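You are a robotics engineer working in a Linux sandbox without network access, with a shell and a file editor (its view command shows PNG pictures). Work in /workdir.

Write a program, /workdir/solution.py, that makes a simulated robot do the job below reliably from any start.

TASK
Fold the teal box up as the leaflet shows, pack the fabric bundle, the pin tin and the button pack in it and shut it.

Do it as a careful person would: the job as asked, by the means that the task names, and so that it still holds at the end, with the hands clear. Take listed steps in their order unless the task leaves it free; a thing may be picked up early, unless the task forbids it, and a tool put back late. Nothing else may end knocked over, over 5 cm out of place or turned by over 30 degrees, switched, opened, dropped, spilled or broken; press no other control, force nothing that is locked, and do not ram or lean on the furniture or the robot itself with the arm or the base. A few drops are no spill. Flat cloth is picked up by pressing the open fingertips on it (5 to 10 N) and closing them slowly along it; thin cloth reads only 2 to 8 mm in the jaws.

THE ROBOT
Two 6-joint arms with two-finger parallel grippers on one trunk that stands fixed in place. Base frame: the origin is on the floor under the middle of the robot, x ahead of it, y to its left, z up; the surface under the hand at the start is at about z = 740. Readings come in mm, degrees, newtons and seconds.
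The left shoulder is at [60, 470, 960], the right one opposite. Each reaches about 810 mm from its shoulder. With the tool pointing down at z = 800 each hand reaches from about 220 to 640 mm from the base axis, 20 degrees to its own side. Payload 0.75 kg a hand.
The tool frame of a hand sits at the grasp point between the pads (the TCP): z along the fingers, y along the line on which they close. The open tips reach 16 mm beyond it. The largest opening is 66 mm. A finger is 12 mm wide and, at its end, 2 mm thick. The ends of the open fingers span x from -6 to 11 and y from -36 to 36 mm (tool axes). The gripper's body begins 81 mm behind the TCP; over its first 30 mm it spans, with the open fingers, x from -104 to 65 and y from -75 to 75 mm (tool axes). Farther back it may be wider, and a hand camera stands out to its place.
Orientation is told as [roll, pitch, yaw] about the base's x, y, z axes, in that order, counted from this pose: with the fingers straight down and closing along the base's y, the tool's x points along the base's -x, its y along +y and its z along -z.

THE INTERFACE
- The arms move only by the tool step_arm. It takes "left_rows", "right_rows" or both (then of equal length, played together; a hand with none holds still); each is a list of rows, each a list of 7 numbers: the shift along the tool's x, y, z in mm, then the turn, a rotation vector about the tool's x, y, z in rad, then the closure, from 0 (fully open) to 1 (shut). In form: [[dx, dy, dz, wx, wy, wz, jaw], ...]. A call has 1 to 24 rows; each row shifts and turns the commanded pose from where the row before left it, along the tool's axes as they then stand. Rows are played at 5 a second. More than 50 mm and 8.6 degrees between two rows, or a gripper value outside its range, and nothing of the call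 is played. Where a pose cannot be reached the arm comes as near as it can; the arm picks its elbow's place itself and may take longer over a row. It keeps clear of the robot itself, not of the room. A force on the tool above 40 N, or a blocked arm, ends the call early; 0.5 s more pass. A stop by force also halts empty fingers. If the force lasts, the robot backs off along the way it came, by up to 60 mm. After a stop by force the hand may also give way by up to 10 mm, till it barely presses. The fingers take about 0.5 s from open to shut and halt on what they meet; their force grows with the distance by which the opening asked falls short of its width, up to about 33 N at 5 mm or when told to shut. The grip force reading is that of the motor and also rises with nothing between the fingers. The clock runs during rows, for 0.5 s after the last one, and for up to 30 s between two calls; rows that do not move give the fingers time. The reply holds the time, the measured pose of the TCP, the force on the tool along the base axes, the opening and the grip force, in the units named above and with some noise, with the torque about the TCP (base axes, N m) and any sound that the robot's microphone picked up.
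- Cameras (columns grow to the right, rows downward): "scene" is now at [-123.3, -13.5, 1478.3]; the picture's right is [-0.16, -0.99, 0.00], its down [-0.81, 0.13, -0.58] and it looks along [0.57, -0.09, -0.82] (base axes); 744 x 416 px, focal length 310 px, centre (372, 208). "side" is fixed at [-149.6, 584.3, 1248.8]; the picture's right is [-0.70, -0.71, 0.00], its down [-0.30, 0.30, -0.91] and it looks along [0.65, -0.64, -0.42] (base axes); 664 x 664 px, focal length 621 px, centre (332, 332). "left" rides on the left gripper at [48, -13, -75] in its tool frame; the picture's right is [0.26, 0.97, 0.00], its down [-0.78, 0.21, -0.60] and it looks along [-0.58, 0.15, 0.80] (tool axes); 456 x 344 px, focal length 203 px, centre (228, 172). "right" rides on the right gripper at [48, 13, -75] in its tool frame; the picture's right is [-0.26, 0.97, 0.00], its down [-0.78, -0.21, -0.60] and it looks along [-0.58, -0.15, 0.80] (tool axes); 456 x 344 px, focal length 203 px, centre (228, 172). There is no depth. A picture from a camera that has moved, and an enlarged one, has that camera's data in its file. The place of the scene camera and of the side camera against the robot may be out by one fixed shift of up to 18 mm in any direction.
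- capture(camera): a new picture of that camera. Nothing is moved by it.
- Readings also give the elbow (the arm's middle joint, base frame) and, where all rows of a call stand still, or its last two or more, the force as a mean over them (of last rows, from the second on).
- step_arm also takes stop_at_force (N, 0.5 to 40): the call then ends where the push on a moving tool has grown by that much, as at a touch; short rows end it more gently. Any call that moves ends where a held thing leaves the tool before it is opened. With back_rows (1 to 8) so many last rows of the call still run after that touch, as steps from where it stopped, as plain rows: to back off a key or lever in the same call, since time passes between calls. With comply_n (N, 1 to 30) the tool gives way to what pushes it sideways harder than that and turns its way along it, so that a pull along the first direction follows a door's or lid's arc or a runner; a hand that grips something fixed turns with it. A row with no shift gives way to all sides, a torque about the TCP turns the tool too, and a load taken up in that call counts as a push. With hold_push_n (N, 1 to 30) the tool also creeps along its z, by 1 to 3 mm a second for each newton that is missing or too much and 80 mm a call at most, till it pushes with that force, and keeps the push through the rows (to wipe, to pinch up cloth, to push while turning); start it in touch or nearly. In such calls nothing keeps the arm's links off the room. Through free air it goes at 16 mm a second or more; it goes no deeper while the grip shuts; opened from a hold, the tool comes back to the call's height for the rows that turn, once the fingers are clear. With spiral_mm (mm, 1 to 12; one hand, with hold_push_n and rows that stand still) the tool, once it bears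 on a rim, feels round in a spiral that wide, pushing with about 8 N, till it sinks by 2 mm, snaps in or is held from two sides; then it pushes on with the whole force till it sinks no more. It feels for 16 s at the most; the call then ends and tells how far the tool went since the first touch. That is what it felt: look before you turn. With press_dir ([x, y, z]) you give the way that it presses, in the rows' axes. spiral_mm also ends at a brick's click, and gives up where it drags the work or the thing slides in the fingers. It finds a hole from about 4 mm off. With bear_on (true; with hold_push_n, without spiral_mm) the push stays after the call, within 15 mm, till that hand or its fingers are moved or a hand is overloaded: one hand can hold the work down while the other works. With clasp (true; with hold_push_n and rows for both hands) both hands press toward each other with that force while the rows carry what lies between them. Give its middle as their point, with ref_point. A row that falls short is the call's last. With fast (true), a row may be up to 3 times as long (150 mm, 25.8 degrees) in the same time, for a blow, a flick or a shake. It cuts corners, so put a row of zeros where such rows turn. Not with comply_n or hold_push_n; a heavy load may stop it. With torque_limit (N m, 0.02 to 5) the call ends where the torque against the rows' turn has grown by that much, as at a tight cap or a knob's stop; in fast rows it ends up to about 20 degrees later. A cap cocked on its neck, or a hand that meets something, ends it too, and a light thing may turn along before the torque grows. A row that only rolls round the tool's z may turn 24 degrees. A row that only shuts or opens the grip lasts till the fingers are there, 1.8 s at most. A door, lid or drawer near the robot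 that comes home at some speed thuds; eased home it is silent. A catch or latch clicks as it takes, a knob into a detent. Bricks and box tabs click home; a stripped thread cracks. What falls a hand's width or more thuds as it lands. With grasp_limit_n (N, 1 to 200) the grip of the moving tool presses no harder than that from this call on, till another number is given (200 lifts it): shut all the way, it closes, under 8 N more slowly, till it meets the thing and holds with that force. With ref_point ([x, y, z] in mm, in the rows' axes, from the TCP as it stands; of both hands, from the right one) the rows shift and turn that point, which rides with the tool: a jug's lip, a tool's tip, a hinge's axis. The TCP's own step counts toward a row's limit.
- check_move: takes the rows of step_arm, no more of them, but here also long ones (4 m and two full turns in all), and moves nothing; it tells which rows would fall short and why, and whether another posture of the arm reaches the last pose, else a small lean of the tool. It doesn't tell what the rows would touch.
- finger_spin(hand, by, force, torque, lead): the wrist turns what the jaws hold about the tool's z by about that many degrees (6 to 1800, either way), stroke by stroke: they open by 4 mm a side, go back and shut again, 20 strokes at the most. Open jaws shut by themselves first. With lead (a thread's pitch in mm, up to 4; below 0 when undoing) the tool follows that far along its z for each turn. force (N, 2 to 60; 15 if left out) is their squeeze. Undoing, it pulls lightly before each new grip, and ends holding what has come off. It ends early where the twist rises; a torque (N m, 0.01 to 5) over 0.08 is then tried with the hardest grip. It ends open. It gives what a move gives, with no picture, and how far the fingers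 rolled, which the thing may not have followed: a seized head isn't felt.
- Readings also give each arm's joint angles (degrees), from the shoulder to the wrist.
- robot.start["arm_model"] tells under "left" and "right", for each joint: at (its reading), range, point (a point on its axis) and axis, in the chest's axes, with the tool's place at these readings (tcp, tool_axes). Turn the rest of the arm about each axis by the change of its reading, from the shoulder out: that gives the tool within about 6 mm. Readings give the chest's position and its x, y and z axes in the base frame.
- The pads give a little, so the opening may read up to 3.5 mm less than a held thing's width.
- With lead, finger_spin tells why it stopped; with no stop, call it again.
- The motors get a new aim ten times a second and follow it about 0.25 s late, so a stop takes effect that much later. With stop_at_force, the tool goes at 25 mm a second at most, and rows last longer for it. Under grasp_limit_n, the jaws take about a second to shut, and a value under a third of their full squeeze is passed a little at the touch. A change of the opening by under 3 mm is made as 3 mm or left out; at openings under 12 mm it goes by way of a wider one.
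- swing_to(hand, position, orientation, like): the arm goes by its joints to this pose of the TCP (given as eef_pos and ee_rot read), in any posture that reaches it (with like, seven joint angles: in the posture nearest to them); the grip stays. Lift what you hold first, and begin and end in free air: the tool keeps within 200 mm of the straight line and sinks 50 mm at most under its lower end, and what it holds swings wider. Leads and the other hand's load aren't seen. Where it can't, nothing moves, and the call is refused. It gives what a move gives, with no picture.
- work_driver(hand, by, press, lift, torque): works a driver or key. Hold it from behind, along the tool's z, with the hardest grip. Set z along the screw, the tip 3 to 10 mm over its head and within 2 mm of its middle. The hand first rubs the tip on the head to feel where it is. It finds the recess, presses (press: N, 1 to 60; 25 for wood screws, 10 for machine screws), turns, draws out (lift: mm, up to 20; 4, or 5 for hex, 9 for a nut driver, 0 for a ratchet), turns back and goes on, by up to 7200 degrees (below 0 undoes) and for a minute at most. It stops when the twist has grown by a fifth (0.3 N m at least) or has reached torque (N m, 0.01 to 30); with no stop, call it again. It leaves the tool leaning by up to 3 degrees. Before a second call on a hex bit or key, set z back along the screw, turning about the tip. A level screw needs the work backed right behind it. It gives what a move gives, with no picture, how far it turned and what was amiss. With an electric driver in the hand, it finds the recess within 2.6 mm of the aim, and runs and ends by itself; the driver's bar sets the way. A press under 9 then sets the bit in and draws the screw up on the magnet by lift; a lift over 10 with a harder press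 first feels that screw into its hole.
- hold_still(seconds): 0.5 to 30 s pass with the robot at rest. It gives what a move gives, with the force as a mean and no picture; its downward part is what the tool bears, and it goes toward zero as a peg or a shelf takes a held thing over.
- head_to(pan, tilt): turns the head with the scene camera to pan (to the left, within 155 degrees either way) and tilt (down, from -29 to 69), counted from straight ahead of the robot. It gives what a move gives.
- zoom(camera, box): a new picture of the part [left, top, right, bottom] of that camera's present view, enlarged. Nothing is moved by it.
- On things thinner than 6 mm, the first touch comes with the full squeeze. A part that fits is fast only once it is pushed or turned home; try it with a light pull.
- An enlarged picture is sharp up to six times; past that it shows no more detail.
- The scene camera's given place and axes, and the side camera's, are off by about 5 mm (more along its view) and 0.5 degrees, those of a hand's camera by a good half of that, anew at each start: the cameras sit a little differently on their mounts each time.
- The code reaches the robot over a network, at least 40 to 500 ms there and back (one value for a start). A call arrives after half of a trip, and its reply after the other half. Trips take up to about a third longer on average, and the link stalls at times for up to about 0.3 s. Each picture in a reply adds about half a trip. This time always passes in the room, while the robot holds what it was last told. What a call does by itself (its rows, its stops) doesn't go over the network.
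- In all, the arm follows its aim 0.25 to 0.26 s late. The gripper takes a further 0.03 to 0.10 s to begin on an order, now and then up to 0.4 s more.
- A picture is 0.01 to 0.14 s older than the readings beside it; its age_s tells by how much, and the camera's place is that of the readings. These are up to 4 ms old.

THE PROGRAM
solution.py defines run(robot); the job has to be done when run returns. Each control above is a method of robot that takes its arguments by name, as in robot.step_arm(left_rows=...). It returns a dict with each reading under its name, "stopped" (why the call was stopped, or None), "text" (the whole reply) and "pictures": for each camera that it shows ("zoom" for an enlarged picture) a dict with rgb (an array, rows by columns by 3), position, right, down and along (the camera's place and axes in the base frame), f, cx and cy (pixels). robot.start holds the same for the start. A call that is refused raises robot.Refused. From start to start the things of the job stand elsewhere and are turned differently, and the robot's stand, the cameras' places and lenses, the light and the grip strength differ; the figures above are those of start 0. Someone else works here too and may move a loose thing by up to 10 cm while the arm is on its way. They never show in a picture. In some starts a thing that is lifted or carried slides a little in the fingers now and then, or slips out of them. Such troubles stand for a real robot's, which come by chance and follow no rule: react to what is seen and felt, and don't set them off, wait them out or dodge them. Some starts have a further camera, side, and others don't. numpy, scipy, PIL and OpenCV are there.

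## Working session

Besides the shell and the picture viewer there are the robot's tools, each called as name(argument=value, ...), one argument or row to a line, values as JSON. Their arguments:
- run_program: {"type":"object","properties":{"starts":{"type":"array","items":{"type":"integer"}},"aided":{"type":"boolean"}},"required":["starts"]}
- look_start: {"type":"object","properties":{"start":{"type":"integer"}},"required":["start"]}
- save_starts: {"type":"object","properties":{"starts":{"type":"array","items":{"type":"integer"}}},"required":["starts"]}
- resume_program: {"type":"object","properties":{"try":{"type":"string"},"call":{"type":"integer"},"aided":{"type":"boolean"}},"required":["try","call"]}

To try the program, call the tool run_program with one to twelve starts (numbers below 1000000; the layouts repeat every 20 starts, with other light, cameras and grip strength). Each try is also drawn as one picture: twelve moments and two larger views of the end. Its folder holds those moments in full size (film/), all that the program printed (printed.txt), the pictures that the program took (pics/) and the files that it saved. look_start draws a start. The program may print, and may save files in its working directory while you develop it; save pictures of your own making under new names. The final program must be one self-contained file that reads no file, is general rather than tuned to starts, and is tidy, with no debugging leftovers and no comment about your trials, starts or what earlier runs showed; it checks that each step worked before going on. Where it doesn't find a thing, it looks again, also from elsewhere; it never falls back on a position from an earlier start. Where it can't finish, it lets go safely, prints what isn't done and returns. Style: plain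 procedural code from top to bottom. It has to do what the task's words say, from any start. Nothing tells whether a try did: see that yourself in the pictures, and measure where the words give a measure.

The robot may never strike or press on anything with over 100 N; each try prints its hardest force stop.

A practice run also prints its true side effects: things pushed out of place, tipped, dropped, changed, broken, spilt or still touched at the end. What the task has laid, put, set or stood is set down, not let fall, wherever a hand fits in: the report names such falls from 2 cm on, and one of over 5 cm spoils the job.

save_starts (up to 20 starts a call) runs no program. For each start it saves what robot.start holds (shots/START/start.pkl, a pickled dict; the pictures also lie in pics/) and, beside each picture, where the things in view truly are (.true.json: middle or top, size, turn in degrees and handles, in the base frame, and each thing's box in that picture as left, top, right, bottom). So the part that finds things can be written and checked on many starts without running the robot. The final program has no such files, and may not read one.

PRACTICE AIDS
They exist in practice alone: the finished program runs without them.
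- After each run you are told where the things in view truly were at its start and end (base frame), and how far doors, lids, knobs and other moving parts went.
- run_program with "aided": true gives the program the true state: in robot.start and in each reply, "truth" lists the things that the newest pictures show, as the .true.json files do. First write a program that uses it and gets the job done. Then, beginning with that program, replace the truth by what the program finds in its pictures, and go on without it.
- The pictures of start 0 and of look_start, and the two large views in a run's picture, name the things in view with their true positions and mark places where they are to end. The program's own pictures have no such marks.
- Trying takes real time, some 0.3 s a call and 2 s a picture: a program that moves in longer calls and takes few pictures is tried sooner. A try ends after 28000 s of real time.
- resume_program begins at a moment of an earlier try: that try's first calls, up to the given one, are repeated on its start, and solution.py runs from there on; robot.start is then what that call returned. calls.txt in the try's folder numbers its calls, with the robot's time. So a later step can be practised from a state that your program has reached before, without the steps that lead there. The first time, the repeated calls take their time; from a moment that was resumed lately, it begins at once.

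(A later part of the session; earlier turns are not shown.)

run_program(
  starts=[23,25,28,30,32,33,34,35,36,37,39,22],
)

```text
start 23: the program ran to its end; ended at 1246 s after 586 calls; force stops 0; side effects: none; picture: runs/058_start23/film.png
truly, at the start (base frame, mm): teal box middle [370.0, -107.0, 741.0], turned -163.0 degrees; fabric bundle middle [359.0, 262.0, 749.0], turned -89.0 degrees; teal box inside top [371.0, -109.0, 743.0], turned -163.0 degrees; pin tin middle [476.0, 234.0, 749.0], turned -4.0 degrees; button pack middle [497.0, 337.0, 749.0], turned 134.0 degrees; teal box front wall middle [337.0, 0.0, 741.0], turned to -0.0 degrees (shut 90.0, open 0.0); teal box wall top middle [329.0, 28.0, 741.0], turned to -0.0 degrees (shut 90.0, open 0.0); teal box inner wall middle [320.0, 55.0, 741.0], turned to -0.0 degrees (shut 90.0, open 0.0); teal box right front ear middle [235.0, -31.0, 741.0], turned to -0.0 degrees (shut 90.0, open 0.0); teal box right side middle [268.0, -139.0, 741.0], turned to -0.0 degrees (shut 90.0, open 0.0); teal box left front ear middle [439.0, 32.0, 741.0], turned to -0.0 degrees (shut 90.0, open 0.0); teal box left side middle [473.0, -76.0, 741.0], turned to -0.0 degrees (shut 90.0, open 0.0); teal box back wall middle [403.0, -214.0, 741.0], turned to -0.0 degrees (shut 90.0, open 0.0); teal box right back ear middle [301.0, -245.0, 741.0], turned to 0.0 degrees (shut 90.0, open 0.0); teal box left back ear middle [505.0, -182.0, 741.0], turned to 0.0 degrees (shut 90.0, open 0.0); teal box lid middle [435.0, -317.0, 741.0], turned to 0.0 degrees (shut 90.0, open 0.0)
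truly, at the end (base frame, mm): teal box middle [400.0, 28.0, 741.0], turned -177.0 degrees; fabric bundle middle [399.0, -3.0, 752.0], turned 3.0 degrees; teal box inside top [400.0, 26.0, 743.0], turned -177.0 degrees; pin tin middle [424.0, 56.0, 752.0], turned -58.0 degrees; button pack middle [364.0, 54.0, 752.0], turned -177.0 degrees; folded yellow t-shirt middle [368.0, -653.0, 771.0], turned -89.0 degrees; folded yellow t-shirt middle [366.0, -650.0, 750.0], turned -91.0 degrees; teal box wall top middle [396.0, 111.0, 793.0], turned to 81.1 degrees (shut 90.0, open 0.0); teal box front wall middle [396.0, 115.0, 767.0], turned to 89.5 degrees (shut 90.0, open 0.0); teal box right front ear middle [343.0, 109.0, 767.0], turned to 89.6 degrees (shut 90.0, open 0.0); teal box inner wall middle [396.0, 108.0, 768.0], turned to 98.0 degrees (shut 90.0, open 0.0); teal box left front ear middle [448.0, 114.0, 767.0], turned to 89.6 degrees (shut 90.0, open 0.0); teal box lid flap middle [396.0, 104.0, 765.0], turned to 88.4 degrees (shut 90.0, open 0.0); thread cone middle [645.0, 615.0, 771.0], turned -90.0 degrees; teal box lid middle [400.0, 23.0, 789.0], turned to 91.9 degrees (shut 90.0, open 0.0); teal box right side middle [318.0, 24.0, 767.0], turned to 89.5 degrees (shut 90.0, open 0.0)
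truly, parts that move: teal box front wall turns from 90 (shut) to 0 (open) degrees: -0 at the start, -0 to 90.9 on the way, 89.5 at the end; teal box wall top turns from 90 (shut) to 0 (open) degrees: -0 at the start, -0.1 to 96 on the way, 81.1 at the end; teal box inner wall turns from 90 (shut) to 0 (open) degrees: -0 at the start, -0 to 109 on the way, 98 at the end; teal box right front ear turns from 90 (shut) to 0 (open) degrees: -0 at the start, -23 to 147.4 on the way, 89.6 at the end; teal box right side turns from 90 (shut) to 0 (open) degrees: -0 at the start, -0 to 144.4 on the way, 89.5 at the end; teal box left front ear turns from 90 (shut) to 0 (open) degrees: -0 at the start, -1.7 to 142.2 on the way, 89.6 at the end; teal box left side turns from 90 (shut) to 0 (open) degrees: -0 at the start, -0 to 135.2 on the way, 88.7 at the end; teal box back wall turns from 90 (shut) to 0 (open) degrees: -0 at the start, -2.2 to 90.5 on the way, 90.4 at the end
Done: find the flat box.
Done: fold up the sides.
Done: fold in the ears.
A step failed and is taken up again: the left hand can't reach [464.  23. 783.]
A step failed and is taken up again: the left hand can't reach [463.  29. 783.]
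Done: fold and latch the front wall.
Done: fold the back wall, the wings and the flap.
Done: pack the three things.
Done: shut the lid.

start 25: the program ran to its end; ended at 1551 s after 691 calls; force stops 2, the hardest at 40 N; side effects: none; picture: runs/058_start25/film.png
truly, at the start (base frame, mm): teal box middle [451.0, -65.0, 741.0], turned -179.0 degrees; fabric bundle middle [325.0, 285.0, 749.0], turned -36.0 degrees; teal box inside top [451.0, -67.0, 743.0], turned -179.0 degrees; pin tin middle [316.0, 384.0, 749.0], turned -123.0 degrees; button pack middle [514.0, 348.0, 749.0], turned -106.0 degrees; teal box right side middle [344.0, -66.0, 741.0], turned to -0.0 degrees (shut 90.0, open 0.0); teal box right front ear middle [343.0, 47.0, 741.0], turned to -0.0 degrees (shut 90.0, open 0.0); teal box right back ear middle [345.0, -178.0, 741.0], turned to 0.0 degrees (shut 90.0, open 0.0); teal box front wall middle [450.0, 47.0, 741.0], turned to -0.0 degrees (shut 90.0, open 0.0); teal box wall top middle [450.0, 76.0, 741.0], turned to -0.0 degrees (shut 90.0, open 0.0); teal box inner wall middle [449.0, 105.0, 741.0], turned to -0.0 degrees (shut 90.0, open 0.0); teal box back wall middle [452.0, -177.0, 741.0], turned to -0.0 degrees (shut 90.0, open 0.0); teal box left side middle [558.0, -64.0, 741.0], turned to -0.0 degrees (shut 90.0, open 0.0); teal box left front ear middle [557.0, 49.0, 741.0], turned to -0.0 degrees (shut 90.0, open 0.0); teal box right lid wing middle [356.0, -288.0, 741.0], turned to 0.0 degrees (shut 90.0, open 0.0); teal box left back ear middle [559.0, -176.0, 741.0], turned to 0.0 degrees (shut 90.0, open 0.0)
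truly, at the end (base frame, mm): teal box middle [399.0, 29.0, 741.0], turned -177.0 degrees; fabric bundle middle [400.0, -4.0, 752.0], turned -177.0 degrees; teal box inside top [399.0, 27.0, 743.0], turned -177.0 degrees; pin tin middle [421.0, 57.0, 752.0], turned 155.0 degrees; button pack middle [363.0, 56.0, 752.0], turned 3.0 degrees; folded yellow t-shirt middle [368.0, -603.0, 771.0], turned -89.0 degrees; folded yellow t-shirt middle [366.0, -600.0, 750.0], turned -91.0 degrees; teal box wall top middle [396.0, 112.0, 793.0], turned to 81.0 degrees (shut 90.0, open 0.0); teal box front wall middle [395.0, 115.0, 767.0], turned to 89.5 degrees (shut 90.0, open 0.0); teal box right front ear middle [343.0, 110.0, 767.0], turned to 89.6 degrees (shut 90.0, open 0.0); teal box lid flap middle [396.0, 104.0, 775.0], turned to 88.3 degrees (shut 90.0, open 0.0); teal box inner wall middle [396.0, 108.0, 768.0], turned to 98.1 degrees (shut 90.0, open 0.0); teal box left front ear middle [448.0, 114.0, 767.0], turned to 89.6 degrees (shut 90.0, open 0.0); teal box lid middle [400.0, 21.0, 794.0], turned to 91.2 degrees (shut 90.0, open 0.0); teal box right lid wing middle [323.0, 22.0, 775.0], turned to 90.7 degrees (shut 90.0, open 0.0); teal box right side middle [318.0, 25.0, 767.0], turned to 89.4 degrees (shut 90.0, open 0.0)
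truly, parts that move: teal box right side turns from 90 (shut) to 0 (open) degrees: -0 at the start, -0 to 144.2 on the way, 89.4 at the end; teal box right front ear turns from 90 (shut) to 0 (open) degrees: -0 at the start, -22.3 to 146.2 on the way, 89.6 at the end; teal box right back ear turns from 90 (shut) to 0 (open) degrees: 0 at the start, -22.3 to 143.9 on the way, 89.4 at the end; teal box front wall turns from 90 (shut) to 0 (open) degrees: -0 at the start, -0 to 91.2 on the way, 89.5 at the end; teal box wall top turns from 90 (shut) to 0 (open) degrees: -0 at the start, -0.2 to 96.3 on the way, 81 at the end; teal box inner wall turns from 90 (shut) to 0 (open) degrees: -0 at the start, -0 to 108.6 on the way, 98.1 at the end; teal box back wall turns from 90 (shut) to 0 (open) degrees: -0 at the start, -2.1 to 90.5 on the way, 87.4 at the end; teal box left side turns from 90 (shut) to 0 (open) degrees: -0 at the start, -0 to 134.8 on the way, 88.7 at the end
Done: find the flat box.
A step failed and is taken up again: stopped in row 5 (left hand): the force on the tool passed its limit at 40 N (the readings are from after the stop); the commanded pose is now the measured one
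Done: fold up the sides.
Done: fold in the ears.
A step failed and is taken up again: stopped in row 11 (left hand): the force on the tool passed its limit at 40 N (the readings are from after the stop); the commanded pose is now the measured one
A step failed and is taken up again: stopped in row 11 (left hand): the arm was blocked; the commanded pose is now the measured one
Done: fold and latch the front wall.
Done: fold the back wall, the wings and the flap.
A step failed and is taken up again: the button pack isn't between the fingers
Done: pack the three things.
Done: shut the lid.

start 28: the program ran to its end; ended at 1203 s after 547 calls; force stops 0; side effects: none; picture: runs/058_start28/film.png
truly, at the start (base frame, mm): teal box middle [347.0, -41.0, 741.0], turned -142.0 degrees; fabric bundle middle [267.0, 383.0, 749.0], turned -145.0 degrees; teal box inside top [348.0, -42.0, 743.0], turned -142.0 degrees; pin tin middle [361.0, 314.0, 749.0], turned -98.0 degrees; button pack middle [477.0, 330.0, 749.0], turned -21.0 degrees; teal box front wall middle [278.0, 48.0, 741.0], turned to -0.0 degrees (shut 90.0, open 0.0); teal box wall top middle [260.0, 71.0, 741.0], turned to -0.0 degrees (shut 90.0, open 0.0); teal box right front ear middle [193.0, -18.0, 741.0], turned to -0.0 degrees (shut 90.0, open 0.0); teal box inner wall middle [243.0, 93.0, 741.0], turned to -0.0 degrees (shut 90.0, open 0.0); teal box right side middle [262.0, -107.0, 741.0], turned to -0.0 degrees (shut 90.0, open 0.0); teal box left front ear middle [362.0, 114.0, 741.0], turned to -0.0 degrees (shut 90.0, open 0.0); teal box left side middle [431.0, 25.0, 741.0], turned to -0.0 degrees (shut 90.0, open 0.0); teal box back wall middle [416.0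, -129.0, 741.0], turned to -0.0 degrees (shut 90.0, open 0.0); teal box right back ear middle [331.0, -195.0, 741.0], turned to 0.0 degrees (shut 90.0, open 0.0); teal box left back ear middle [500.0, -63.0, 741.0], turned to 0.0 degrees (shut 90.0, open 0.0); teal box lid middle [481.0, -214.0, 741.0], turned to 0.0 degrees (shut 90.0, open 0.0)
truly, at the end (base frame, mm): teal box middle [395.0, 24.0, 741.0], turned -178.0 degrees; fabric bundle middle [397.0, -5.0, 752.0], turned 3.0 degrees; teal box inside top [395.0, 22.0, 743.0], turned -178.0 degrees; pin tin middle [418.0, 52.0, 752.0], turned -143.0 degrees; button pack middle [359.0, 53.0, 752.0], turned 2.0 degrees; folded yellow t-shirt middle [368.0, -603.0, 771.0], turned -89.0 degrees; folded yellow t-shirt middle [366.0, -600.0, 750.0], turned -91.0 degrees; teal box wall top middle [391.0, 107.0, 793.0], turned to 81.3 degrees (shut 90.0, open 0.0); teal box front wall middle [391.0, 111.0, 767.0], turned to 89.5 degrees (shut 90.0, open 0.0); teal box inner wall middle [391.0, 104.0, 768.0], turned to 97.8 degrees (shut 90.0, open 0.0); teal box right front ear middle [339.0, 105.0, 767.0], turned to 89.6 degrees (shut 90.0, open 0.0); teal box left front ear middle [443.0, 109.0, 767.0], turned to 89.6 degrees (shut 90.0, open 0.0); teal box lid flap middle [391.0, 99.0, 765.0], turned to 86.6 degrees (shut 90.0, open 0.0); teal box lid middle [395.0, 18.0, 789.0], turned to 93.4 degrees (shut 90.0, open 0.0); teal box right side middle [313.0, 20.0, 767.0], turned to 89.6 degrees (shut 90.0, open 0.0); teal box right lid wing middle [317.0, 17.0, 769.0], turned to 88.0 degrees (shut 90.0, open 0.0)
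truly, parts that move: teal box front wall turns from 90 (shut) to 0 (open) degrees: -0 at the start, -0 to 91.1 on the way, 89.5 at the end; teal box wall top turns from 90 (shut) to 0 (open) degrees: -0 at the start, -0.1 to 96.7 on the way, 81.3 at the end; teal box right front ear turns from 90 (shut) to 0 (open) degrees: -0 at the start, -14.3 to 142.7 on the way, 89.6 at the end; teal box inner wall turns from 90 (shut) to 0 (open) degrees: -0 at the start, -0 to 108.8 on the way, 97.8 at the end; teal box right side turns from 90 (shut) to 0 (open) degrees: -0 at the start, -0 to 141.5 on the way, 89.6 at the end; teal box left front ear turns from 90 (shut) to 0 (open) degrees: -0 at the start, -5.6 to 143.4 on the way, 89.6 at the end; teal box left side turns from 90 (shut) to 0 (open) degrees: -0 at the start, -0 to 137.3 on the way, 88.8 at the end; teal box back wall turns from 90 (shut) to 0 (open) degrees: -0 at the start, -2.1 to 90.5 on the way, 88.9 at the end
Done: find the flat box.
Done: fold up the sides.
Done: fold in the ears.
Done: fold and latch the front wall.
Done: fold the back wall, the wings and the flap.
A step failed and is taken up again: the fabric bundle isn't between the fingers
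Done: pack the three things.
Done: shut the lid.

start 30: the program ran to its end; ended at 1177 s after 604 calls; force stops 0; side effects: none; picture: runs/058_start30/film.png
truly, at the start (base frame, mm): teal box middle [433.0, -26.0, 741.0], turned 162.0 degrees; fabric bundle middle [372.0, 343.0, 749.0], turned 19.0 degrees; teal box inside top [433.0, -28.0, 743.0], turned 162.0 degrees; pin tin middle [413.0, 245.0, 749.0], turned 135.0 degrees; button pack middle [573.0, 306.0, 749.0], turned -93.0 degrees; teal box right side middle [331.0, 6.0, 741.0], turned to -0.0 degrees (shut 90.0, open 0.0); teal box right back ear middle [298.0, -100.0, 741.0], turned to 0.0 degrees (shut 90.0, open 0.0); teal box back wall middle [400.0, -133.0, 741.0], turned to -0.0 degrees (shut 90.0, open 0.0); teal box right front ear middle [365.0, 114.0, 741.0], turned to -0.0 degrees (shut 90.0, open 0.0); teal box right lid wing middle [274.0, -209.0, 741.0], turned to 0.0 degrees (shut 90.0, open 0.0); teal box front wall middle [467.0, 81.0, 741.0], turned to -0.0 degrees (shut 90.0, open 0.0); teal box inner wall middle [485.0, 136.0, 741.0], turned to -0.0 degrees (shut 90.0, open 0.0); teal box lid middle [367.0, -235.0, 741.0], turned to 0.0 degrees (shut 90.0, open 0.0); teal box wall top middle [476.0, 109.0, 741.0], turned to -0.0 degrees (shut 90.0, open 0.0); teal box left side middle [536.0, -58.0, 741.0], turned to -0.0 degrees (shut 90.0, open 0.0); teal box left back ear middle [502.0, -165.0, 741.0], turned to 0.0 degrees (shut 90.0, open 0.0)
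truly, at the end (base frame, mm): teal box middle [400.0, 257.0, 741.0], turned 179.0 degrees; fabric bundle middle [399.0, 231.0, 752.0], turned 2.0 degrees; teal box inside top [400.0, 255.0, 743.0], turned 179.0 degrees; pin tin middle [424.0, 289.0, 752.0], turned 90.0 degrees; button pack middle [366.0, 287.0, 752.0], turned 1.0 degrees; teal box wall top middle [402.0, 340.0, 793.0], turned to 82.8 degrees (shut 90.0, open 0.0); teal box right front ear middle [350.0, 341.0, 768.0], turned to 89.6 degrees (shut 90.0, open 0.0); teal box front wall middle [402.0, 344.0, 767.0], turned to 89.5 degrees (shut 90.0, open 0.0); teal box inner wall middle [402.0, 336.0, 768.0], turned to 96.3 degrees (shut 90.0, open 0.0); teal box left front ear middle [455.0, 339.0, 768.0], turned to 89.7 degrees (shut 90.0, open 0.0); teal box right side middle [318.0, 259.0, 767.0], turned to 88.9 degrees (shut 90.0, open 0.0); teal box left side middle [482.0, 255.0, 767.0], turned to 88.7 degrees (shut 90.0, open 0.0); folded yellow t-shirt middle [468.0, -653.0, 771.0], turned -89.0 degrees; folded yellow t-shirt middle [466.0, -650.0, 750.0], turned -91.0 degrees; teal box right lid wing middle [321.0, 117.0, 863.0], turned to 91.4 degrees (shut 90.0, open 0.0); teal box right back ear middle [345.0, 173.0, 768.0], turned to 86.6 degrees (shut 90.0, open 0.0)
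truly, parts that move: teal box right side turns from 90 (shut) to 0 (open) degrees: -0 at the start, -0 to 142.8 on the way, 88.9 at the end; teal box right back ear turns from 90 (shut) to 0 (open) degrees: 0 at the start, -18.3 to 148.4 on the way, 86.6 at the end; teal box back wall turns from 90 (shut) to 0 (open) degrees: -0 at the start, -2.1 to 90.8 on the way, 44.7 at the end; teal box right front ear turns from 90 (shut) to 0 (open) degrees: -0 at the start, -18.4 to 143.3 on the way, 89.6 at the end; teal box right lid wing turns from 90 (shut) to 0 (open) degrees: 0 at the start, 0 to 155.4 on the way, 91.4 at the end; teal box front wall turns from 90 (shut) to 0 (open) degrees: -0 at the start, -0 to 90.5 on the way, 89.5 at the end; teal box inner wall turns from 90 (shut) to 0 (open) degrees: -0 at the start, -0 to 109.4 on the way, 96.3 at the end; teal box lid turns from 90 (shut) to 0 (open) degrees: 0 at the start, -5.5 to 40.7 on the way, 19.8 at the end
Done: find the flat box.
Done: fold up the sides.
Done: fold in the ears.
Done: fold and latch the front wall.
Done: fold the back wall, the wings and the flap.
Done: pack the three things.
Stopped, as the lid doesn't go in. Not done: shut the lid.

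start 32: the program ran to its end; ended at 1032 s after 519 calls; force stops 0; side effects: none; picture: runs/058_start32/film.png
truly, at the start (base frame, mm): teal box middle [497.0, -67.0, 741.0], turned -157.0 degrees; fabric bundle middle [342.0, 267.0, 749.0], turned -103.0 degrees; teal box inside top [497.0, -69.0, 743.0], turned -157.0 degrees; pin tin middle [607.0, 272.0, 749.0], turned -60.0 degrees; button pack middle [503.0, 304.0, 749.0], turned 103.0 degrees; teal box right front ear middle [354.0, -7.0, 741.0], turned to -0.0 degrees (shut 90.0, open 0.0); teal box right side middle [398.0, -110.0, 741.0], turned to -0.0 degrees (shut 90.0, open 0.0); teal box front wall middle [452.0, 36.0, 741.0], turned to -0.0 degrees (shut 90.0, open 0.0); teal box inner wall middle [430.0, 88.0, 741.0], turned to -0.0 degrees (shut 90.0, open 0.0); teal box wall top middle [441.0, 62.0, 741.0], turned to -0.0 degrees (shut 90.0, open 0.0); teal box right back ear middle [443.0, -212.0, 741.0], turned to 0.0 degrees (shut 90.0, open 0.0); teal box left front ear middle [550.0, 78.0, 741.0], turned to -0.0 degrees (shut 90.0, open 0.0); teal box back wall middle [541.0, -171.0, 741.0], turned to -0.0 degrees (shut 90.0, open 0.0); teal box left side middle [595.0, -25.0, 741.0], turned to -0.0 degrees (shut 90.0, open 0.0); teal box right lid wing middle [496.0, -310.0, 741.0], turned to 0.0 degrees (shut 90.0, open 0.0)
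truly, at the end (base frame, mm): teal box middle [399.0, 29.0, 741.0], turned -178.0 degrees; fabric bundle middle [401.0, 0.0, 752.0], turned 1.0 degrees; teal box inside top [399.0, 28.0, 743.0], turned -178.0 degrees; pin tin middle [422.0, 57.0, 752.0], turned -34.0 degrees; button pack middle [362.0, 57.0, 752.0], turned -178.0 degrees; folded yellow t-shirt middle [468.0, -653.0, 771.0], turned -89.0 degrees; folded yellow t-shirt middle [466.0, -650.0, 750.0], turned -91.0 degrees; teal box wall top middle [396.0, 113.0, 793.0], turned to 83.9 degrees (shut 90.0, open 0.0); teal box front wall middle [396.0, 116.0, 767.0], turned to 89.5 degrees (shut 90.0, open 0.0); teal box right front ear middle [343.0, 111.0, 767.0], turned to 89.6 degrees (shut 90.0, open 0.0); teal box inner wall middle [396.0, 109.0, 768.0], turned to 95.3 degrees (shut 90.0, open 0.0); teal box lid flap middle [396.0, 104.0, 770.0], turned to 86.7 degrees (shut 90.0, open 0.0); teal box left front ear middle [448.0, 115.0, 767.0], turned to 89.6 degrees (shut 90.0, open 0.0); teal box lid middle [399.0, 22.0, 792.0], turned to 93.0 degrees (shut 90.0, open 0.0); teal box right side middle [317.0, 26.0, 767.0], turned to 89.6 degrees (shut 90.0, open 0.0); teal box right lid wing middle [322.0, 23.0, 772.0], turned to 89.2 degrees (shut 90.0, open 0.0)
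truly, parts that move: teal box right front ear turns from 90 (shut) to 0 (open) degrees: -0 at the start, -23.9 to 146 on the way, 89.6 at the end; teal box right side turns from 90 (shut) to 0 (open) degrees: -0 at the start, -0 to 144.8 on the way, 89.6 at the end; teal box front wall turns from 90 (shut) to 0 (open) degrees: -0 at the start, -0 to 90.9 on the way, 89.5 at the end; teal box inner wall turns from 90 (shut) to 0 (open) degrees: -0 at the start, -0 to 107.8 on the way, 95.3 at the end; teal box wall top turns from 90 (shut) to 0 (open) degrees: -0 at the start, -0.1 to 96.3 on the way, 83.9 at the end; teal box right back ear turns from 90 (shut) to 0 (open) degrees: 0 at the start, -23.9 to 142.9 on the way, 89.4 at the end; teal box left front ear turns from 90 (shut) to 0 (open) degrees: -0 at the start, -2.5 to 141.9 on the way, 89.6 at the end; teal box back wall turns from 90 (shut) to 0 (open) degrees: -0 at the start, -2.1 to 90.5 on the way, 87.5 at the end
Done: find the flat box.
Done: fold up the sides.
Done: fold in the ears.
Done: fold and latch the front wall.
Done: fold the back wall, the wings and the flap.
A step failed and is taken up again: stopped in row 6 (left hand): the held thing left the tool; the commanded pose is now the measured one
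Done: pack the three things.
Done: shut the lid.

start 33: the program ran to its end; ended at 1204 s after 601 calls; force stops 1, the hardest at 40 N; side effects: none; picture: runs/058_start33/film.png
truly, at the start (base frame, mm): teal box middle [395.0, -23.0, 741.0], turned 175.0 degrees; fabric bundle middle [391.0, 321.0, 749.0], turned -92.0 degrees; teal box inside top [394.0, -25.0, 743.0], turned 175.0 degrees; pin tin middle [488.0, 309.0, 749.0], turned 62.0 degrees; button pack middle [312.0, 246.0, 749.0], turned 36.0 degrees; teal box right side middle [288.0, -13.0, 741.0], turned to -0.0 degrees (shut 90.0, open 0.0); teal box right back ear middle [278.0, -125.0, 741.0], turned to 0.0 degrees (shut 90.0, open 0.0); teal box right front ear middle [298.0, 99.0, 741.0], turned to -0.0 degrees (shut 90.0, open 0.0); teal box back wall middle [385.0, -135.0, 741.0], turned to -0.0 degrees (shut 90.0, open 0.0); teal box front wall middle [405.0, 89.0, 741.0], turned to -0.0 degrees (shut 90.0, open 0.0); teal box wall top middle [407.0, 118.0, 741.0], turned to -0.0 degrees (shut 90.0, open 0.0); teal box right lid wing middle [278.0, -236.0, 741.0], turned to 0.0 degrees (shut 90.0, open 0.0); teal box left side middle [501.0, -32.0, 741.0], turned to -0.0 degrees (shut 90.0, open 0.0); teal box inner wall middle [410.0, 146.0, 741.0], turned to -0.0 degrees (shut 90.0, open 0.0); teal box lid middle [375.0, -241.0, 741.0], turned to 0.0 degrees (shut 90.0, open 0.0); teal box left back ear middle [491.0, -144.0, 741.0], turned to 0.0 degrees (shut 90.0, open 0.0)
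truly, at the end (base frame, mm): teal box middle [401.0, 28.0, 741.0], turned -176.0 degrees; fabric bundle middle [404.0, -3.0, 752.0], turned 4.0 degrees; teal box inside top [401.0, 26.0, 743.0], turned -176.0 degrees; pin tin middle [425.0, 58.0, 752.0], turned -11.0 degrees; button pack middle [365.0, 53.0, 752.0], turned 5.0 degrees; folded yellow t-shirt middle [368.0, -653.0, 771.0], turned -89.0 degrees; folded yellow t-shirt middle [366.0, -650.0, 750.0], turned -91.0 degrees; teal box wall top middle [395.0, 111.0, 793.0], turned to 81.3 degrees (shut 90.0, open 0.0); teal box front wall middle [395.0, 114.0, 767.0], turned to 89.5 degrees (shut 90.0, open 0.0); teal box inner wall middle [396.0, 107.0, 768.0], turned to 97.9 degrees (shut 90.0, open 0.0); teal box right front ear middle [343.0, 107.0, 767.0], turned to 89.6 degrees (shut 90.0, open 0.0); teal box left front ear middle [448.0, 115.0, 767.0], turned to 89.6 degrees (shut 90.0, open 0.0); teal box lid flap middle [396.0, 103.0, 770.0], turned to 86.8 degrees (shut 90.0, open 0.0); thread cone middle [645.0, 615.0, 771.0], turned -90.0 degrees; teal box lid middle [402.0, 21.0, 792.0], turned to 93.0 degrees (shut 90.0, open 0.0); teal box right side middle [320.0, 22.0, 767.0], turned to 89.6 degrees (shut 90.0, open 0.0)
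truly, parts that move: teal box right side turns from 90 (shut) to 0 (open) degrees: -0 at the start, -0 to 144.8 on the way, 89.6 at the end; teal box right back ear turns from 90 (shut) to 0 (open) degrees: 0 at the start, -23.8 to 143.2 on the way, 89.4 at the end; teal box right front ear turns from 90 (shut) to 0 (open) degrees: -0 at the start, -23.9 to 148.1 on the way, 89.6 at the end; teal box back wall turns from 90 (shut) to 0 (open) degrees: -0 at the start, -2.1 to 90.5 on the way, 87.5 at the end; teal box front wall turns from 90 (shut) to 0 (open) degrees: -0 at the start, -0.1 to 91.2 on the way, 89.5 at the end; teal box wall top turns from 90 (shut) to 0 (open) degrees: -0 at the start, -0.1 to 96.3 on the way, 81.3 at the end; teal box right lid wing turns from 90 (shut) to 0 (open) degrees: 0 at the start, 0 to 152.5 on the way, 88.6 at the end; teal box left side turns from 90 (shut) to 0 (open) degrees: -0 at the start, -0 to 132.7 on the way, 88.7 at the end
Done: find the flat box.
A step failed and is taken up again: stopped in row 3 (left hand): the force on the tool passed its limit at 40 N (the readings are from after the stop); the commanded pose is now the measured one
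Done: fold up the sides.
Done: fold in the ears.
A step failed and is taken up again: stopped in row 13 (left hand): the arm was blocked; the commanded pose is now the measured one
Done: fold and latch the front wall.
Done: fold the back wall, the wings and the flap.
Done: pack the three things.
Done: shut the lid.

start 34: the program ran to its end; ended at 1124 s after 584 calls; force stops 0; side effects: none; picture: runs/058_start34/film.png
truly, at the start (base frame, mm): teal box middle [391.0, -64.0, 741.0], turned -154.0 degrees; fabric bundle middle [299.0, 333.0, 749.0], turned 40.0 degrees; teal box inside top [392.0, -65.0, 743.0], turned -154.0 degrees; pin tin middle [445.0, 225.0, 749.0], turned 39.0 degrees; button pack middle [551.0, 262.0, 749.0], turned -17.0 degrees; teal box right side middle [294.0, -111.0, 741.0], turned to -0.0 degrees (shut 90.0, open 0.0); teal box front wall middle [342.0, 37.0, 741.0], turned to -0.0 degrees (shut 90.0, open 0.0); teal box right front ear middle [245.0, -9.0, 741.0], turned to -0.0 degrees (shut 90.0, open 0.0); teal box back wall middle [440.0, -165.0, 741.0], turned to -0.0 degrees (shut 90.0, open 0.0); teal box right back ear middle [343.0, -211.0, 741.0], turned to 0.0 degrees (shut 90.0, open 0.0); teal box wall top middle [329.0, 63.0, 741.0], turned to -0.0 degrees (shut 90.0, open 0.0); teal box left side middle [487.0, -17.0, 741.0], turned to -0.0 degrees (shut 90.0, open 0.0); teal box inner wall middle [317.0, 89.0, 741.0], turned to -0.0 degrees (shut 90.0, open 0.0); teal box left front ear middle [438.0, 84.0, 741.0], turned to -0.0 degrees (shut 90.0, open 0.0); teal box left back ear middle [536.0, -118.0, 741.0], turned to 0.0 degrees (shut 90.0, open 0.0); teal box lid middle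 [487.0, -261.0, 741.0], turned to 0.0 degrees (shut 90.0, open 0.0)
truly, at the end (base frame, mm): teal box middle [403.0, 26.0, 741.0], turned 178.0 degrees; fabric bundle middle [402.0, -5.0, 752.0], turned -3.0 degrees; teal box inside top [403.0, 24.0, 743.0], turned 178.0 degrees; pin tin middle [430.0, 49.0, 752.0], turned -17.0 degrees; button pack middle [369.0, 57.0, 752.0], turned -3.0 degrees; folded yellow t-shirt middle [368.0, -653.0, 771.0], turned -89.0 degrees; folded yellow t-shirt middle [366.0, -650.0, 750.0], turned -91.0 degrees; teal box wall top middle [407.0, 109.0, 793.0], turned to 80.0 degrees (shut 90.0, open 0.0); teal box right front ear middle [354.0, 111.0, 767.0], turned to 89.6 degrees (shut 90.0, open 0.0); teal box front wall middle [407.0, 112.0, 767.0], turned to 89.5 degrees (shut 90.0, open 0.0); teal box inner wall middle [406.0, 105.0, 769.0], turned to 99.1 degrees (shut 90.0, open 0.0); teal box lid flap middle [406.0, 102.0, 765.0], turned to 87.5 degrees (shut 90.0, open 0.0); teal box left front ear middle [459.0, 107.0, 767.0], turned to 89.6 degrees (shut 90.0, open 0.0); thread cone middle [645.0, 615.0, 771.0], turned -90.0 degrees; teal box lid middle [403.0, 20.0, 789.0], turned to 92.7 degrees (shut 90.0, open 0.0); teal box right side middle [322.0, 29.0, 767.0], turned to 89.5 degrees (shut 90.0, open 0.0)
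truly, parts that move: teal box right side turns from 90 (shut) to 0 (open) degrees: -0 at the start, -0 to 143.9 on the way, 89.5 at the end; teal box front wall turns from 90 (shut) to 0 (open) degrees: -0 at the start, -0 to 90.7 on the way, 89.5 at the end; teal box right front ear turns from 90 (shut) to 0 (open) degrees: -0 at the start, -21.6 to 144.4 on the way, 89.6 at the end; teal box back wall turns from 90 (shut) to 0 (open) degrees: -0 at the start, -2.1 to 90.5 on the way, 89.7 at the end; teal box right back ear turns from 90 (shut) to 0 (open) degrees: 0 at the start, -21.5 to 144 on the way, 89.7 at the end; teal box wall top turns from 90 (shut) to 0 (open) degrees: -0 at the start, -0.1 to 96.3 on the way, 80 at the end; teal box left side turns from 90 (shut) to 0 (open) degrees: -0 at the start, -0 to 138.2 on the way, 88.7 at the end; teal box inner wall turns from 90 (shut) to 0 (open) degrees: -0 at the start, -0 to 109.6 on the way, 99.1 at the end
Done: find the flat box.
Done: fold up the sides.
Done: fold in the ears.
Done: fold and latch the front wall.
Done: fold the back wall, the wings and the flap.
A step failed and is taken up again: the button pack isn't between the fingers
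Done: pack the three things.
Done: shut the lid.

start 35: the program ran to its end; ended at 1187 s after 553 calls; force stops 0; side effects: none; picture: runs/058_start35/film.png
truly, at the start (base frame, mm): teal box middle [367.0, -85.0, 741.0], turned -141.0 degrees; fabric bundle middle [269.0, 271.0, 749.0], turned 10.0 degrees; teal box inside top [368.0, -86.0, 743.0], turned -141.0 degrees; pin tin middle [457.0, 249.0, 749.0], turned -9.0 degrees; button pack middle [550.0, 303.0, 749.0], turned 57.0 degrees; teal box front wall middle [297.0, 3.0, 741.0], turned to -0.0 degrees (shut 90.0, open 0.0); teal box right side middle [284.0, -152.0, 741.0], turned to -0.0 degrees (shut 90.0, open 0.0); teal box left side middle [451.0, -17.0, 741.0], turned to -0.0 degrees (shut 90.0, open 0.0); teal box wall top middle [279.0, 25.0, 741.0], turned to -0.0 degrees (shut 90.0, open 0.0); teal box right front ear middle [213.0, -64.0, 741.0], turned to -0.0 degrees (shut 90.0, open 0.0); teal box back wall middle [437.0, -172.0, 741.0], turned to -0.0 degrees (shut 90.0, open 0.0); teal box left front ear middle [380.0, 70.0, 741.0], turned to -0.0 degrees (shut 90.0, open 0.0); teal box inner wall middle [261.0, 48.0, 741.0], turned to -0.0 degrees (shut 90.0, open 0.0); teal box right back ear middle [354.0, -239.0, 741.0], turned to 0.0 degrees (shut 90.0, open 0.0); teal box left back ear middle [521.0, -105.0, 741.0], turned to 0.0 degrees (shut 90.0, open 0.0); teal box lid middle [505.0, -256.0, 741.0], turned to 0.0 degrees (shut 90.0, open 0.0)
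truly, at the end (base frame, mm): teal box middle [402.0, 30.0, 741.0], turned -178.0 degrees; fabric bundle middle [401.0, -2.0, 752.0], turned -178.0 degrees; teal box inside top [402.0, 28.0, 743.0], turned -178.0 degrees; pin tin middle [426.0, 57.0, 752.0], turned -68.0 degrees; button pack middle [369.0, 59.0, 752.0], turned 3.0 degrees; folded yellow t-shirt middle [368.0, -653.0, 771.0], turned -89.0 degrees; folded yellow t-shirt middle [366.0, -650.0, 750.0], turned -91.0 degrees; teal box wall top middle [398.0, 113.0, 793.0], turned to 86.6 degrees (shut 90.0, open 0.0); teal box front wall middle [398.0, 116.0, 767.0], turned to 89.4 degrees (shut 90.0, open 0.0); teal box right front ear middle [346.0, 111.0, 767.0], turned to 89.6 degrees (shut 90.0, open 0.0); teal box inner wall middle [399.0, 109.0, 768.0], turned to 92.6 degrees (shut 90.0, open 0.0); teal box lid flap middle [399.0, 105.0, 772.0], turned to 87.2 degrees (shut 90.0, open 0.0); teal box left front ear middle [451.0, 115.0, 767.0], turned to 89.6 degrees (shut 90.0, open 0.0); thread cone middle [645.0, 615.0, 771.0], turned -90.0 degrees; teal box lid middle [402.0, 23.0, 793.0], turned to 92.5 degrees (shut 90.0, open 0.0); teal box right lid wing middle [325.0, 23.0, 773.0], turned to 90.1 degrees (shut 90.0, open 0.0)
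truly, parts that move: teal box front wall turns from 90 (shut) to 0 (open) degrees: -0 at the start, -0 to 90.7 on the way, 89.4 at the end; teal box right side turns from 90 (shut) to 0 (open) degrees: -0 at the start, -0 to 144.5 on the way, 89 at the end; teal box left side turns from 90 (shut) to 0 (open) degrees: -0 at the start, -0 to 137.1 on the way, 89 at the end; teal box wall top turns from 90 (shut) to 0 (open) degrees: -0 at the start, -0.3 to 97.2 on the way, 86.6 at the end; teal box right front ear turns from 90 (shut) to 0 (open) degrees: -0 at the start, -23.2 to 146 on the way, 89.6 at the end; teal box back wall turns from 90 (shut) to 0 (open) degrees: -0 at the start, -2.1 to 90.5 on the way, 87.5 at the end; teal box left front ear turns from 90 (shut) to 0 (open) degrees: -0 at the start, -5.2 to 141.2 on the way, 89.6 at the end; teal box inner wall turns from 90 (shut) to 0 (open) degrees: -0 at the start, -0 to 109.5 on the way, 92.6 at the end
Done: find the flat box.
Done: fold up the sides.
Done: fold in the ears.
Done: fold and latch the front wall.
Done: fold the back wall, the wings and the flap.
Done: pack the three things.
Done: shut the lid.

start 36: the program ran to its end; ended at 1079 s after 551 calls; force stops 0; side effects: none; picture: runs/058_start36/film.png
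truly, at the start (base frame, mm): teal box middle [452.0, -23.0, 741.0], turned -169.0 degrees; fabric bundle middle [384.0, 347.0, 749.0], turned -28.0 degrees; teal box inside top [453.0, -25.0, 743.0], turned -169.0 degrees; pin tin middle [494.0, 360.0, 749.0], turned 163.0 degrees; button pack middle [549.0, 270.0, 749.0], turned -158.0 degrees; teal box right side middle [347.0, -43.0, 741.0], turned to -0.0 degrees (shut 90.0, open 0.0); teal box right front ear middle [326.0, 68.0, 741.0], turned to -0.0 degrees (shut 90.0, open 0.0); teal box right back ear middle [368.0, -153.0, 741.0], turned to 0.0 degrees (shut 90.0, open 0.0); teal box front wall middle [431.0, 87.0, 741.0], turned to -0.0 degrees (shut 90.0, open 0.0); teal box wall top middle [426.0, 116.0, 741.0], turned to -0.0 degrees (shut 90.0, open 0.0); teal box inner wall middle [421.0, 144.0, 741.0], turned to -0.0 degrees (shut 90.0, open 0.0); teal box back wall middle [473.0, -133.0, 741.0], turned to -0.0 degrees (shut 90.0, open 0.0); teal box left side middle [557.0, -3.0, 741.0], turned to -0.0 degrees (shut 90.0, open 0.0); teal box left front ear middle [536.0, 108.0, 741.0], turned to -0.0 degrees (shut 90.0, open 0.0); teal box right lid wing middle [399.0, -260.0, 741.0], turned to 0.0 degrees (shut 90.0, open 0.0); teal box left back ear middle [578.0, -113.0, 741.0], turned to 0.0 degrees (shut 90.0, open 0.0)
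truly, at the end (base frame, mm): teal box middle [400.0, 26.0, 741.0], turned 172.0 degrees; fabric bundle middle [393.0, -4.0, 752.0], turned -8.0 degrees; teal box inside top [400.0, 25.0, 743.0], turned 172.0 degrees; pin tin middle [430.0, 47.0, 752.0], turned 53.0 degrees; button pack middle [371.0, 58.0, 752.0], turned 172.0 degrees; folded yellow t-shirt middle [468.0, -653.0, 771.0], turned -89.0 degrees; folded yellow t-shirt middle [466.0, -650.0, 750.0], turned -91.0 degrees; teal box wall top middle [412.0, 109.0, 793.0], turned to 82.5 degrees (shut 90.0, open 0.0); teal box right front ear middle [360.0, 116.0, 767.0], turned to 89.6 degrees (shut 90.0, open 0.0); teal box front wall middle [413.0, 112.0, 767.0], turned to 89.5 degrees (shut 90.0, open 0.0); teal box inner wall middle [412.0, 105.0, 768.0], turned to 96.6 degrees (shut 90.0, open 0.0); teal box lid flap middle [411.0, 101.0, 771.0], turned to 87.1 degrees (shut 90.0, open 0.0); teal box left front ear middle [464.0, 101.0, 767.0], turned to 89.6 degrees (shut 90.0, open 0.0); teal box right side middle [319.0, 38.0, 767.0], turned to 89.5 degrees (shut 90.0, open 0.0); teal box right lid wing middle [323.0, 33.0, 773.0], turned to 88.0 degrees (shut 90.0, open 0.0); teal box lid middle [399.0, 19.0, 792.0], turned to 92.6 degrees (shut 90.0, open 0.0)
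truly, parts that move: teal box right side turns from 90 (shut) to 0 (open) degrees: -0 at the start, -0 to 143.9 on the way, 89.5 at the end; teal box right front ear turns from 90 (shut) to 0 (open) degrees: -0 at the start, -21.6 to 146.3 on the way, 89.6 at the end; teal box right back ear turns from 90 (shut) to 0 (open) degrees: 0 at the start, -21.5 to 143.3 on the way, 89.4 at the end; teal box front wall turns from 90 (shut) to 0 (open) degrees: -0 at the start, -0 to 90.8 on the way, 89.5 at the end; teal box wall top turns from 90 (shut) to 0 (open) degrees: -0 at the start, -0.1 to 95.8 on the way, 82.5 at the end; teal box inner wall turns from 90 (shut) to 0 (open) degrees: -0 at the start, -0 to 109.2 on the way, 96.6 at the end; teal box back wall turns from 90 (shut) to 0 (open) degrees: -0 at the start, -1.9 to 90.5 on the way, 87.5 at the end; teal box left side turns from 90 (shut) to 0 (open) degrees: -0 at the start, -0 to 137.2 on the way, 88.8 at the end
Done: find the flat box.
Done: fold up the sides.
Done: fold in the ears.
Done: fold and latch the front wall.
Done: fold the back wall, the wings and the flap.
A step failed and is taken up again: the pin tin isn't between the fingers
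Done: pack the three things.
Done: shut the lid.

start 37: the program ran to its end; ended at 1373 s after 686 calls; force stops 0; side effects: none; picture: runs/058_start37/film.png
truly, at the start (base frame, mm): teal box middle [386.0, -42.0, 741.0], turned -145.0 degrees; fabric bundle middle [346.0, 365.0, 749.0], turned -100.0 degrees; teal box inside top [387.0, -43.0, 743.0], turned -145.0 degrees; pin tin middle [524.0, 375.0, 749.0], turned 152.0 degrees; button pack middle [502.0, 291.0, 749.0], turned -73.0 degrees; teal box right front ear middle [234.0, -10.0, 741.0], turned to -0.0 degrees (shut 90.0, open 0.0); teal box front wall middle [322.0, 51.0, 741.0], turned to -0.0 degrees (shut 90.0, open 0.0); teal box right side middle [298.0, -103.0, 741.0], turned to 0.0 degrees (shut 90.0, open 0.0); teal box wall top middle [306.0, 74.0, 741.0], turned to -0.0 degrees (shut 90.0, open 0.0); teal box inner wall middle [290.0, 98.0, 741.0], turned to -0.0 degrees (shut 90.0, open 0.0); teal box left front ear middle [410.0, 112.0, 741.0], turned to -0.0 degrees (shut 90.0, open 0.0); teal box left side middle [474.0, 19.0, 741.0], turned to -0.0 degrees (shut 90.0, open 0.0); teal box right back ear middle [362.0, -194.0, 741.0], turned to 0.0 degrees (shut 90.0, open 0.0); teal box back wall middle [450.0, -134.0, 741.0], turned to -0.0 degrees (shut 90.0, open 0.0); teal box left back ear middle [538.0, -73.0, 741.0], turned to 0.0 degrees (shut 90.0, open 0.0); teal box right lid wing middle [433.0, -280.0, 741.0], turned to 0.0 degrees (shut 90.0, open 0.0)
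truly, at the end (base frame, mm): teal box middle [437.0, 239.0, 741.0], turned 171.0 degrees; fabric bundle middle [428.0, 208.0, 752.0], turned -7.0 degrees; teal box inside top [437.0, 237.0, 743.0], turned 171.0 degrees; pin tin middle [466.0, 264.0, 752.0], turned 59.0 degrees; button pack middle [405.0, 272.0, 752.0], turned -9.0 degrees; teal box wall top middle [450.0, 321.0, 793.0], turned to 81.4 degrees (shut 90.0, open 0.0); teal box right front ear middle [398.0, 329.0, 768.0], turned to 89.6 degrees (shut 90.0, open 0.0); teal box front wall middle [451.0, 324.0, 767.0], turned to 89.5 degrees (shut 90.0, open 0.0); teal box inner wall middle [449.0, 317.0, 768.0], turned to 97.7 degrees (shut 90.0, open 0.0); folded yellow t-shirt middle [418.0, -603.0, 771.0], turned -89.0 degrees; teal box right side middle [356.0, 252.0, 767.0], turned to 88.8 degrees (shut 90.0, open 0.0); teal box left front ear middle [502.0, 313.0, 768.0], turned to 89.9 degrees (shut 90.0, open 0.0); folded yellow t-shirt middle [416.0, -600.0, 750.0], turned -91.0 degrees; teal box left side middle [518.0, 226.0, 767.0], turned to 88.7 degrees (shut 90.0, open 0.0); teal box right lid wing middle [338.0, 112.0, 863.0], turned to 89.6 degrees (shut 90.0, open 0.0); teal box right back ear middle [370.0, 163.0, 768.0], turned to 85.6 degrees (shut 90.0, open 0.0)
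truly, parts that move: teal box right front ear turns from 90 (shut) to 0 (open) degrees: -0 at the start, -24 to 147.1 on the way, 89.6 at the end; teal box front wall turns from 90 (shut) to 0 (open) degrees: -0 at the start, -0 to 90.7 on the way, 89.5 at the end; teal box right side turns from 90 (shut) to 0 (open) degrees: 0 at the start, 0 to 144.8 on the way, 88.8 at the end; teal box wall top turns from 90 (shut) to 0 (open) degrees: -0 at the start, -0.1 to 96.1 on the way, 81.4 at the end; teal box inner wall turns from 90 (shut) to 0 (open) degrees: -0 at the start, -0 to 107.4 on the way, 97.7 at the end; teal box left front ear turns from 90 (shut) to 0 (open) degrees: -0 at the start, -3.1 to 141.8 on the way, 89.9 at the end; teal box left side turns from 90 (shut) to 0 (open) degrees: -0 at the start, -0 to 136 on the way, 88.7 at the end; teal box right back ear turns from 90 (shut) to 0 (open) degrees: 0 at the start, -24 to 146.4 on the way, 85.6 at the end
Done: find the flat box.
Done: fold up the sides.
Done: fold in the ears.
Done: fold and latch the front wall.
Done: fold the back wall, the wings and the flap.
A step failed and is taken up again: the pin tin isn't between the fingers
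Done: pack the three things.
Stopped, as the lid doesn't go in. Not done: shut the lid.

start 39: the program ran to its end; ended at 964 s after 505 calls; force stops 0; side effects: none; picture: runs/058_start39/film.png
truly, at the start (base frame, mm): teal box middle [471.0, -49.0, 741.0], turned -168.0 degrees; fabric bundle middle [379.0, 243.0, 749.0], turned 108.0 degrees; teal box inside top [471.0, -50.0, 743.0], turned -168.0 degrees; pin tin middle [542.0, 271.0, 749.0], turned -101.0 degrees; button pack middle [432.0, 360.0, 749.0], turned -66.0 degrees; teal box right front ear middle [343.0, 39.0, 741.0], turned to -0.0 degrees (shut 90.0, open 0.0); teal box right side middle [366.0, -71.0, 741.0], turned to -0.0 degrees (shut 90.0, open 0.0); teal box front wall middle [448.0, 61.0, 741.0], turned to -0.0 degrees (shut 90.0, open 0.0); teal box wall top middle [442.0, 89.0, 741.0], turned to -0.0 degrees (shut 90.0, open 0.0); teal box inner wall middle [436.0, 117.0, 741.0], turned to -0.0 degrees (shut 90.0, open 0.0); teal box right back ear middle [389.0, -180.0, 741.0], turned to 0.0 degrees (shut 90.0, open 0.0); teal box back wall middle [494.0, -159.0, 741.0], turned to -0.0 degrees (shut 90.0, open 0.0); teal box left front ear middle [552.0, 84.0, 741.0], turned to -0.0 degrees (shut 90.0, open 0.0); teal box left side middle [576.0, -27.0, 741.0], turned to -0.0 degrees (shut 90.0, open 0.0); teal box right lid wing middle [422.0, -286.0, 741.0], turned to 0.0 degrees (shut 90.0, open 0.0); teal box left back ear middle [599.0, -136.0, 741.0], turned to 0.0 degrees (shut 90.0, open 0.0)
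truly, at the end (base frame, mm): teal box middle [397.0, 31.0, 741.0], turned -177.0 degrees; fabric bundle middle [398.0, -1.0, 752.0], turned -178.0 degrees; teal box inside top [397.0, 29.0, 743.0], turned -177.0 degrees; pin tin middle [422.0, 57.0, 752.0], turned 180.0 degrees; button pack middle [360.0, 60.0, 752.0], turned 3.0 degrees; folded yellow t-shirt middle [418.0, -653.0, 771.0], turned -89.0 degrees; folded yellow t-shirt middle [416.0, -650.0, 750.0], turned -91.0 degrees; teal box wall top middle [393.0, 115.0, 793.0], turned to 81.6 degrees (shut 90.0, open 0.0); teal box front wall middle [393.0, 118.0, 767.0], turned to 89.5 degrees (shut 90.0, open 0.0); teal box right front ear middle [340.0, 112.0, 767.0], turned to 89.6 degrees (shut 90.0, open 0.0); teal box inner wall middle [393.0, 111.0, 768.0], turned to 97.5 degrees (shut 90.0, open 0.0); teal box left front ear middle [445.0, 117.0, 767.0], turned to 89.6 degrees (shut 90.0, open 0.0); teal box lid flap middle [393.0, 107.0, 766.0], turned to 86.4 degrees (shut 90.0, open 0.0); teal box lid middle [397.0, 25.0, 790.0], turned to 93.5 degrees (shut 90.0, open 0.0); teal box right side middle [315.0, 27.0, 767.0], turned to 89.5 degrees (shut 90.0, open 0.0); teal box right lid wing middle [319.0, 24.0, 770.0], turned to 88.0 degrees (shut 90.0, open 0.0)
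truly, parts that move: teal box right front ear turns from 90 (shut) to 0 (open) degrees: -0 at the start, -16.1 to 144.7 on the way, 89.6 at the end; teal box right side turns from 90 (shut) to 0 (open) degrees: -0 at the start, -0 to 141.9 on the way, 89.5 at the end; teal box front wall turns from 90 (shut) to 0 (open) degrees: -0 at the start, -0 to 90.6 on the way, 89.5 at the end; teal box wall top turns from 90 (shut) to 0 (open) degrees: -0 at the start, -0.1 to 92.3 on the way, 81.6 at the end; teal box inner wall turns from 90 (shut) to 0 (open) degrees: -0 at the start, -0 to 109.6 on the way, 97.5 at the end; teal box right back ear turns from 90 (shut) to 0 (open) degrees: 0 at the start, -16 to 143 on the way, 90.5 at the end; teal box back wall turns from 90 (shut) to 0 (open) degrees: -0 at the start, -2.1 to 90.6 on the way, 89 at the end; teal box left front ear turns from 90 (shut) to 0 (open) degrees: -0 at the start, -2.2 to 143.8 on the way, 89.6 at the end
Done: find the flat box.
Done: fold up the sides.
Done: fold in the ears.
Done: fold and latch the front wall.
Done: fold the back wall, the wings and the flap.
Done: pack the three things.
Done: shut the lid.

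start 22: the program ran to its end; ended at 1335 s after 652 calls; force stops 0; side effects: none; picture: runs/058_start22/film.png
truly, at the start (base frame, mm): teal box middle [459.0, -90.0, 741.0], turned -150.0 degrees; fabric bundle middle [353.0, 280.0, 749.0], turned 127.0 degrees; teal box inside top [459.0, -91.0, 743.0], turned -150.0 degrees; pin tin middle [455.0, 275.0, 749.0], turned -37.0 degrees; button pack middle [601.0, 262.0, 749.0], turned -54.0 degrees; teal box right front ear middle [310.0, -46.0, 741.0], turned to -0.0 degrees (shut 90.0, open 0.0); teal box right side middle [366.0, -143.0, 741.0], turned to -0.0 degrees (shut 90.0, open 0.0); teal box front wall middle [403.0, 8.0, 741.0], turned to -0.0 degrees (shut 90.0, open 0.0); teal box wall top middle [388.0, 33.0, 741.0], turned to -0.0 degrees (shut 90.0, open 0.0); teal box inner wall middle [374.0, 57.0, 741.0], turned to -0.0 degrees (shut 90.0, open 0.0); teal box right back ear middle [422.0, -240.0, 741.0], turned to 0.0 degrees (shut 90.0, open 0.0); teal box left front ear middle [495.0, 61.0, 741.0], turned to -0.0 degrees (shut 90.0, open 0.0); teal box back wall middle [515.0, -187.0, 741.0], turned to -0.0 degrees (shut 90.0, open 0.0); teal box left side middle [552.0, -36.0, 741.0], turned to -0.0 degrees (shut 90.0, open 0.0)
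truly, at the end (base frame, mm): teal box middle [398.0, 20.0, 741.0], turned -178.0 degrees; fabric bundle middle [394.0, -4.0, 752.0], turned -178.0 degrees; teal box inside top [398.0, 18.0, 743.0], turned -178.0 degrees; pin tin middle [383.0, 49.0, 752.0], turned -90.0 degrees; button pack middle [395.0, 222.0, 749.0], turned -136.0 degrees; teal box lid flap middle [406.0, -212.0, 908.0], turned to 67.1 degrees (shut 90.0, open 0.0); folded yellow t-shirt middle [468.0, -653.0, 771.0], turned -89.0 degrees; folded yellow t-shirt middle [466.0, -650.0, 750.0], turned -91.0 degrees; teal box lid middle [404.0, -165.0, 830.0], turned to 12.4 degrees (shut 90.0, open 0.0); teal box right lid wing middle [327.0, -155.0, 846.0], turned to 90.9 degrees (shut 90.0, open 0.0); teal box wall top middle [395.0, 103.0, 793.0], turned to 80.5 degrees (shut 90.0, open 0.0); teal box front wall middle [395.0, 106.0, 767.0], turned to 89.5 degrees (shut 90.0, open 0.0); teal box left lid wing middle [481.0, -150.0, 846.0], turned to 90.4 degrees (shut 90.0, open 0.0); teal box right front ear middle [342.0, 101.0, 768.0], turned to 89.6 degrees (shut 90.0, open 0.0); teal box inner wall middle [395.0, 99.0, 768.0], turned to 98.5 degrees (shut 90.0, open 0.0); teal box left front ear middle [448.0, 105.0, 768.0], turned to 89.6 degrees (shut 90.0, open 0.0)
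truly, parts that move: teal box right front ear turns from 90 (shut) to 0 (open) degrees: -0 at the start, -19.8 to 146.1 on the way, 89.6 at the end; teal box right side turns from 90 (shut) to 0 (open) degrees: -0 at the start, -0 to 143.2 on the way, 88.7 at the end; teal box front wall turns from 90 (shut) to 0 (open) degrees: -0 at the start, -0 to 90.7 on the way, 89.5 at the end; teal box wall top turns from 90 (shut) to 0 (open) degrees: -0 at the start, -0.2 to 95.8 on the way, 80.5 at the end; teal box inner wall turns from 90 (shut) to 0 (open) degrees: -0 at the start, -0 to 109.5 on the way, 98.5 at the end; teal box right back ear turns from 90 (shut) to 0 (open) degrees: 0 at the start, -19.8 to 142.1 on the way, 83.8 at the end; teal box left front ear turns from 90 (shut) to 0 (open) degrees: -0 at the start, -6 to 143.5 on the way, 89.6 at the end; teal box back wall turns from 90 (shut) to 0 (open) degrees: -0 at the start, -2.1 to 83.6 on the way, 34.3 at the end
Done: find the flat box.
Done: fold up the sides.
Done: fold in the ears.
Done: fold and latch the front wall.
Done: fold the back wall, the wings and the flap.
A step failed and is taken up again: stopped in row 7 (left hand): the held thing left the tool; the commanded pose is now the measured one
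A step failed and is taken up again: the button pack isn't between the fingers
Stopped, as the button pack isn't in the box. Not done: pack the three things; shut the lid.
```

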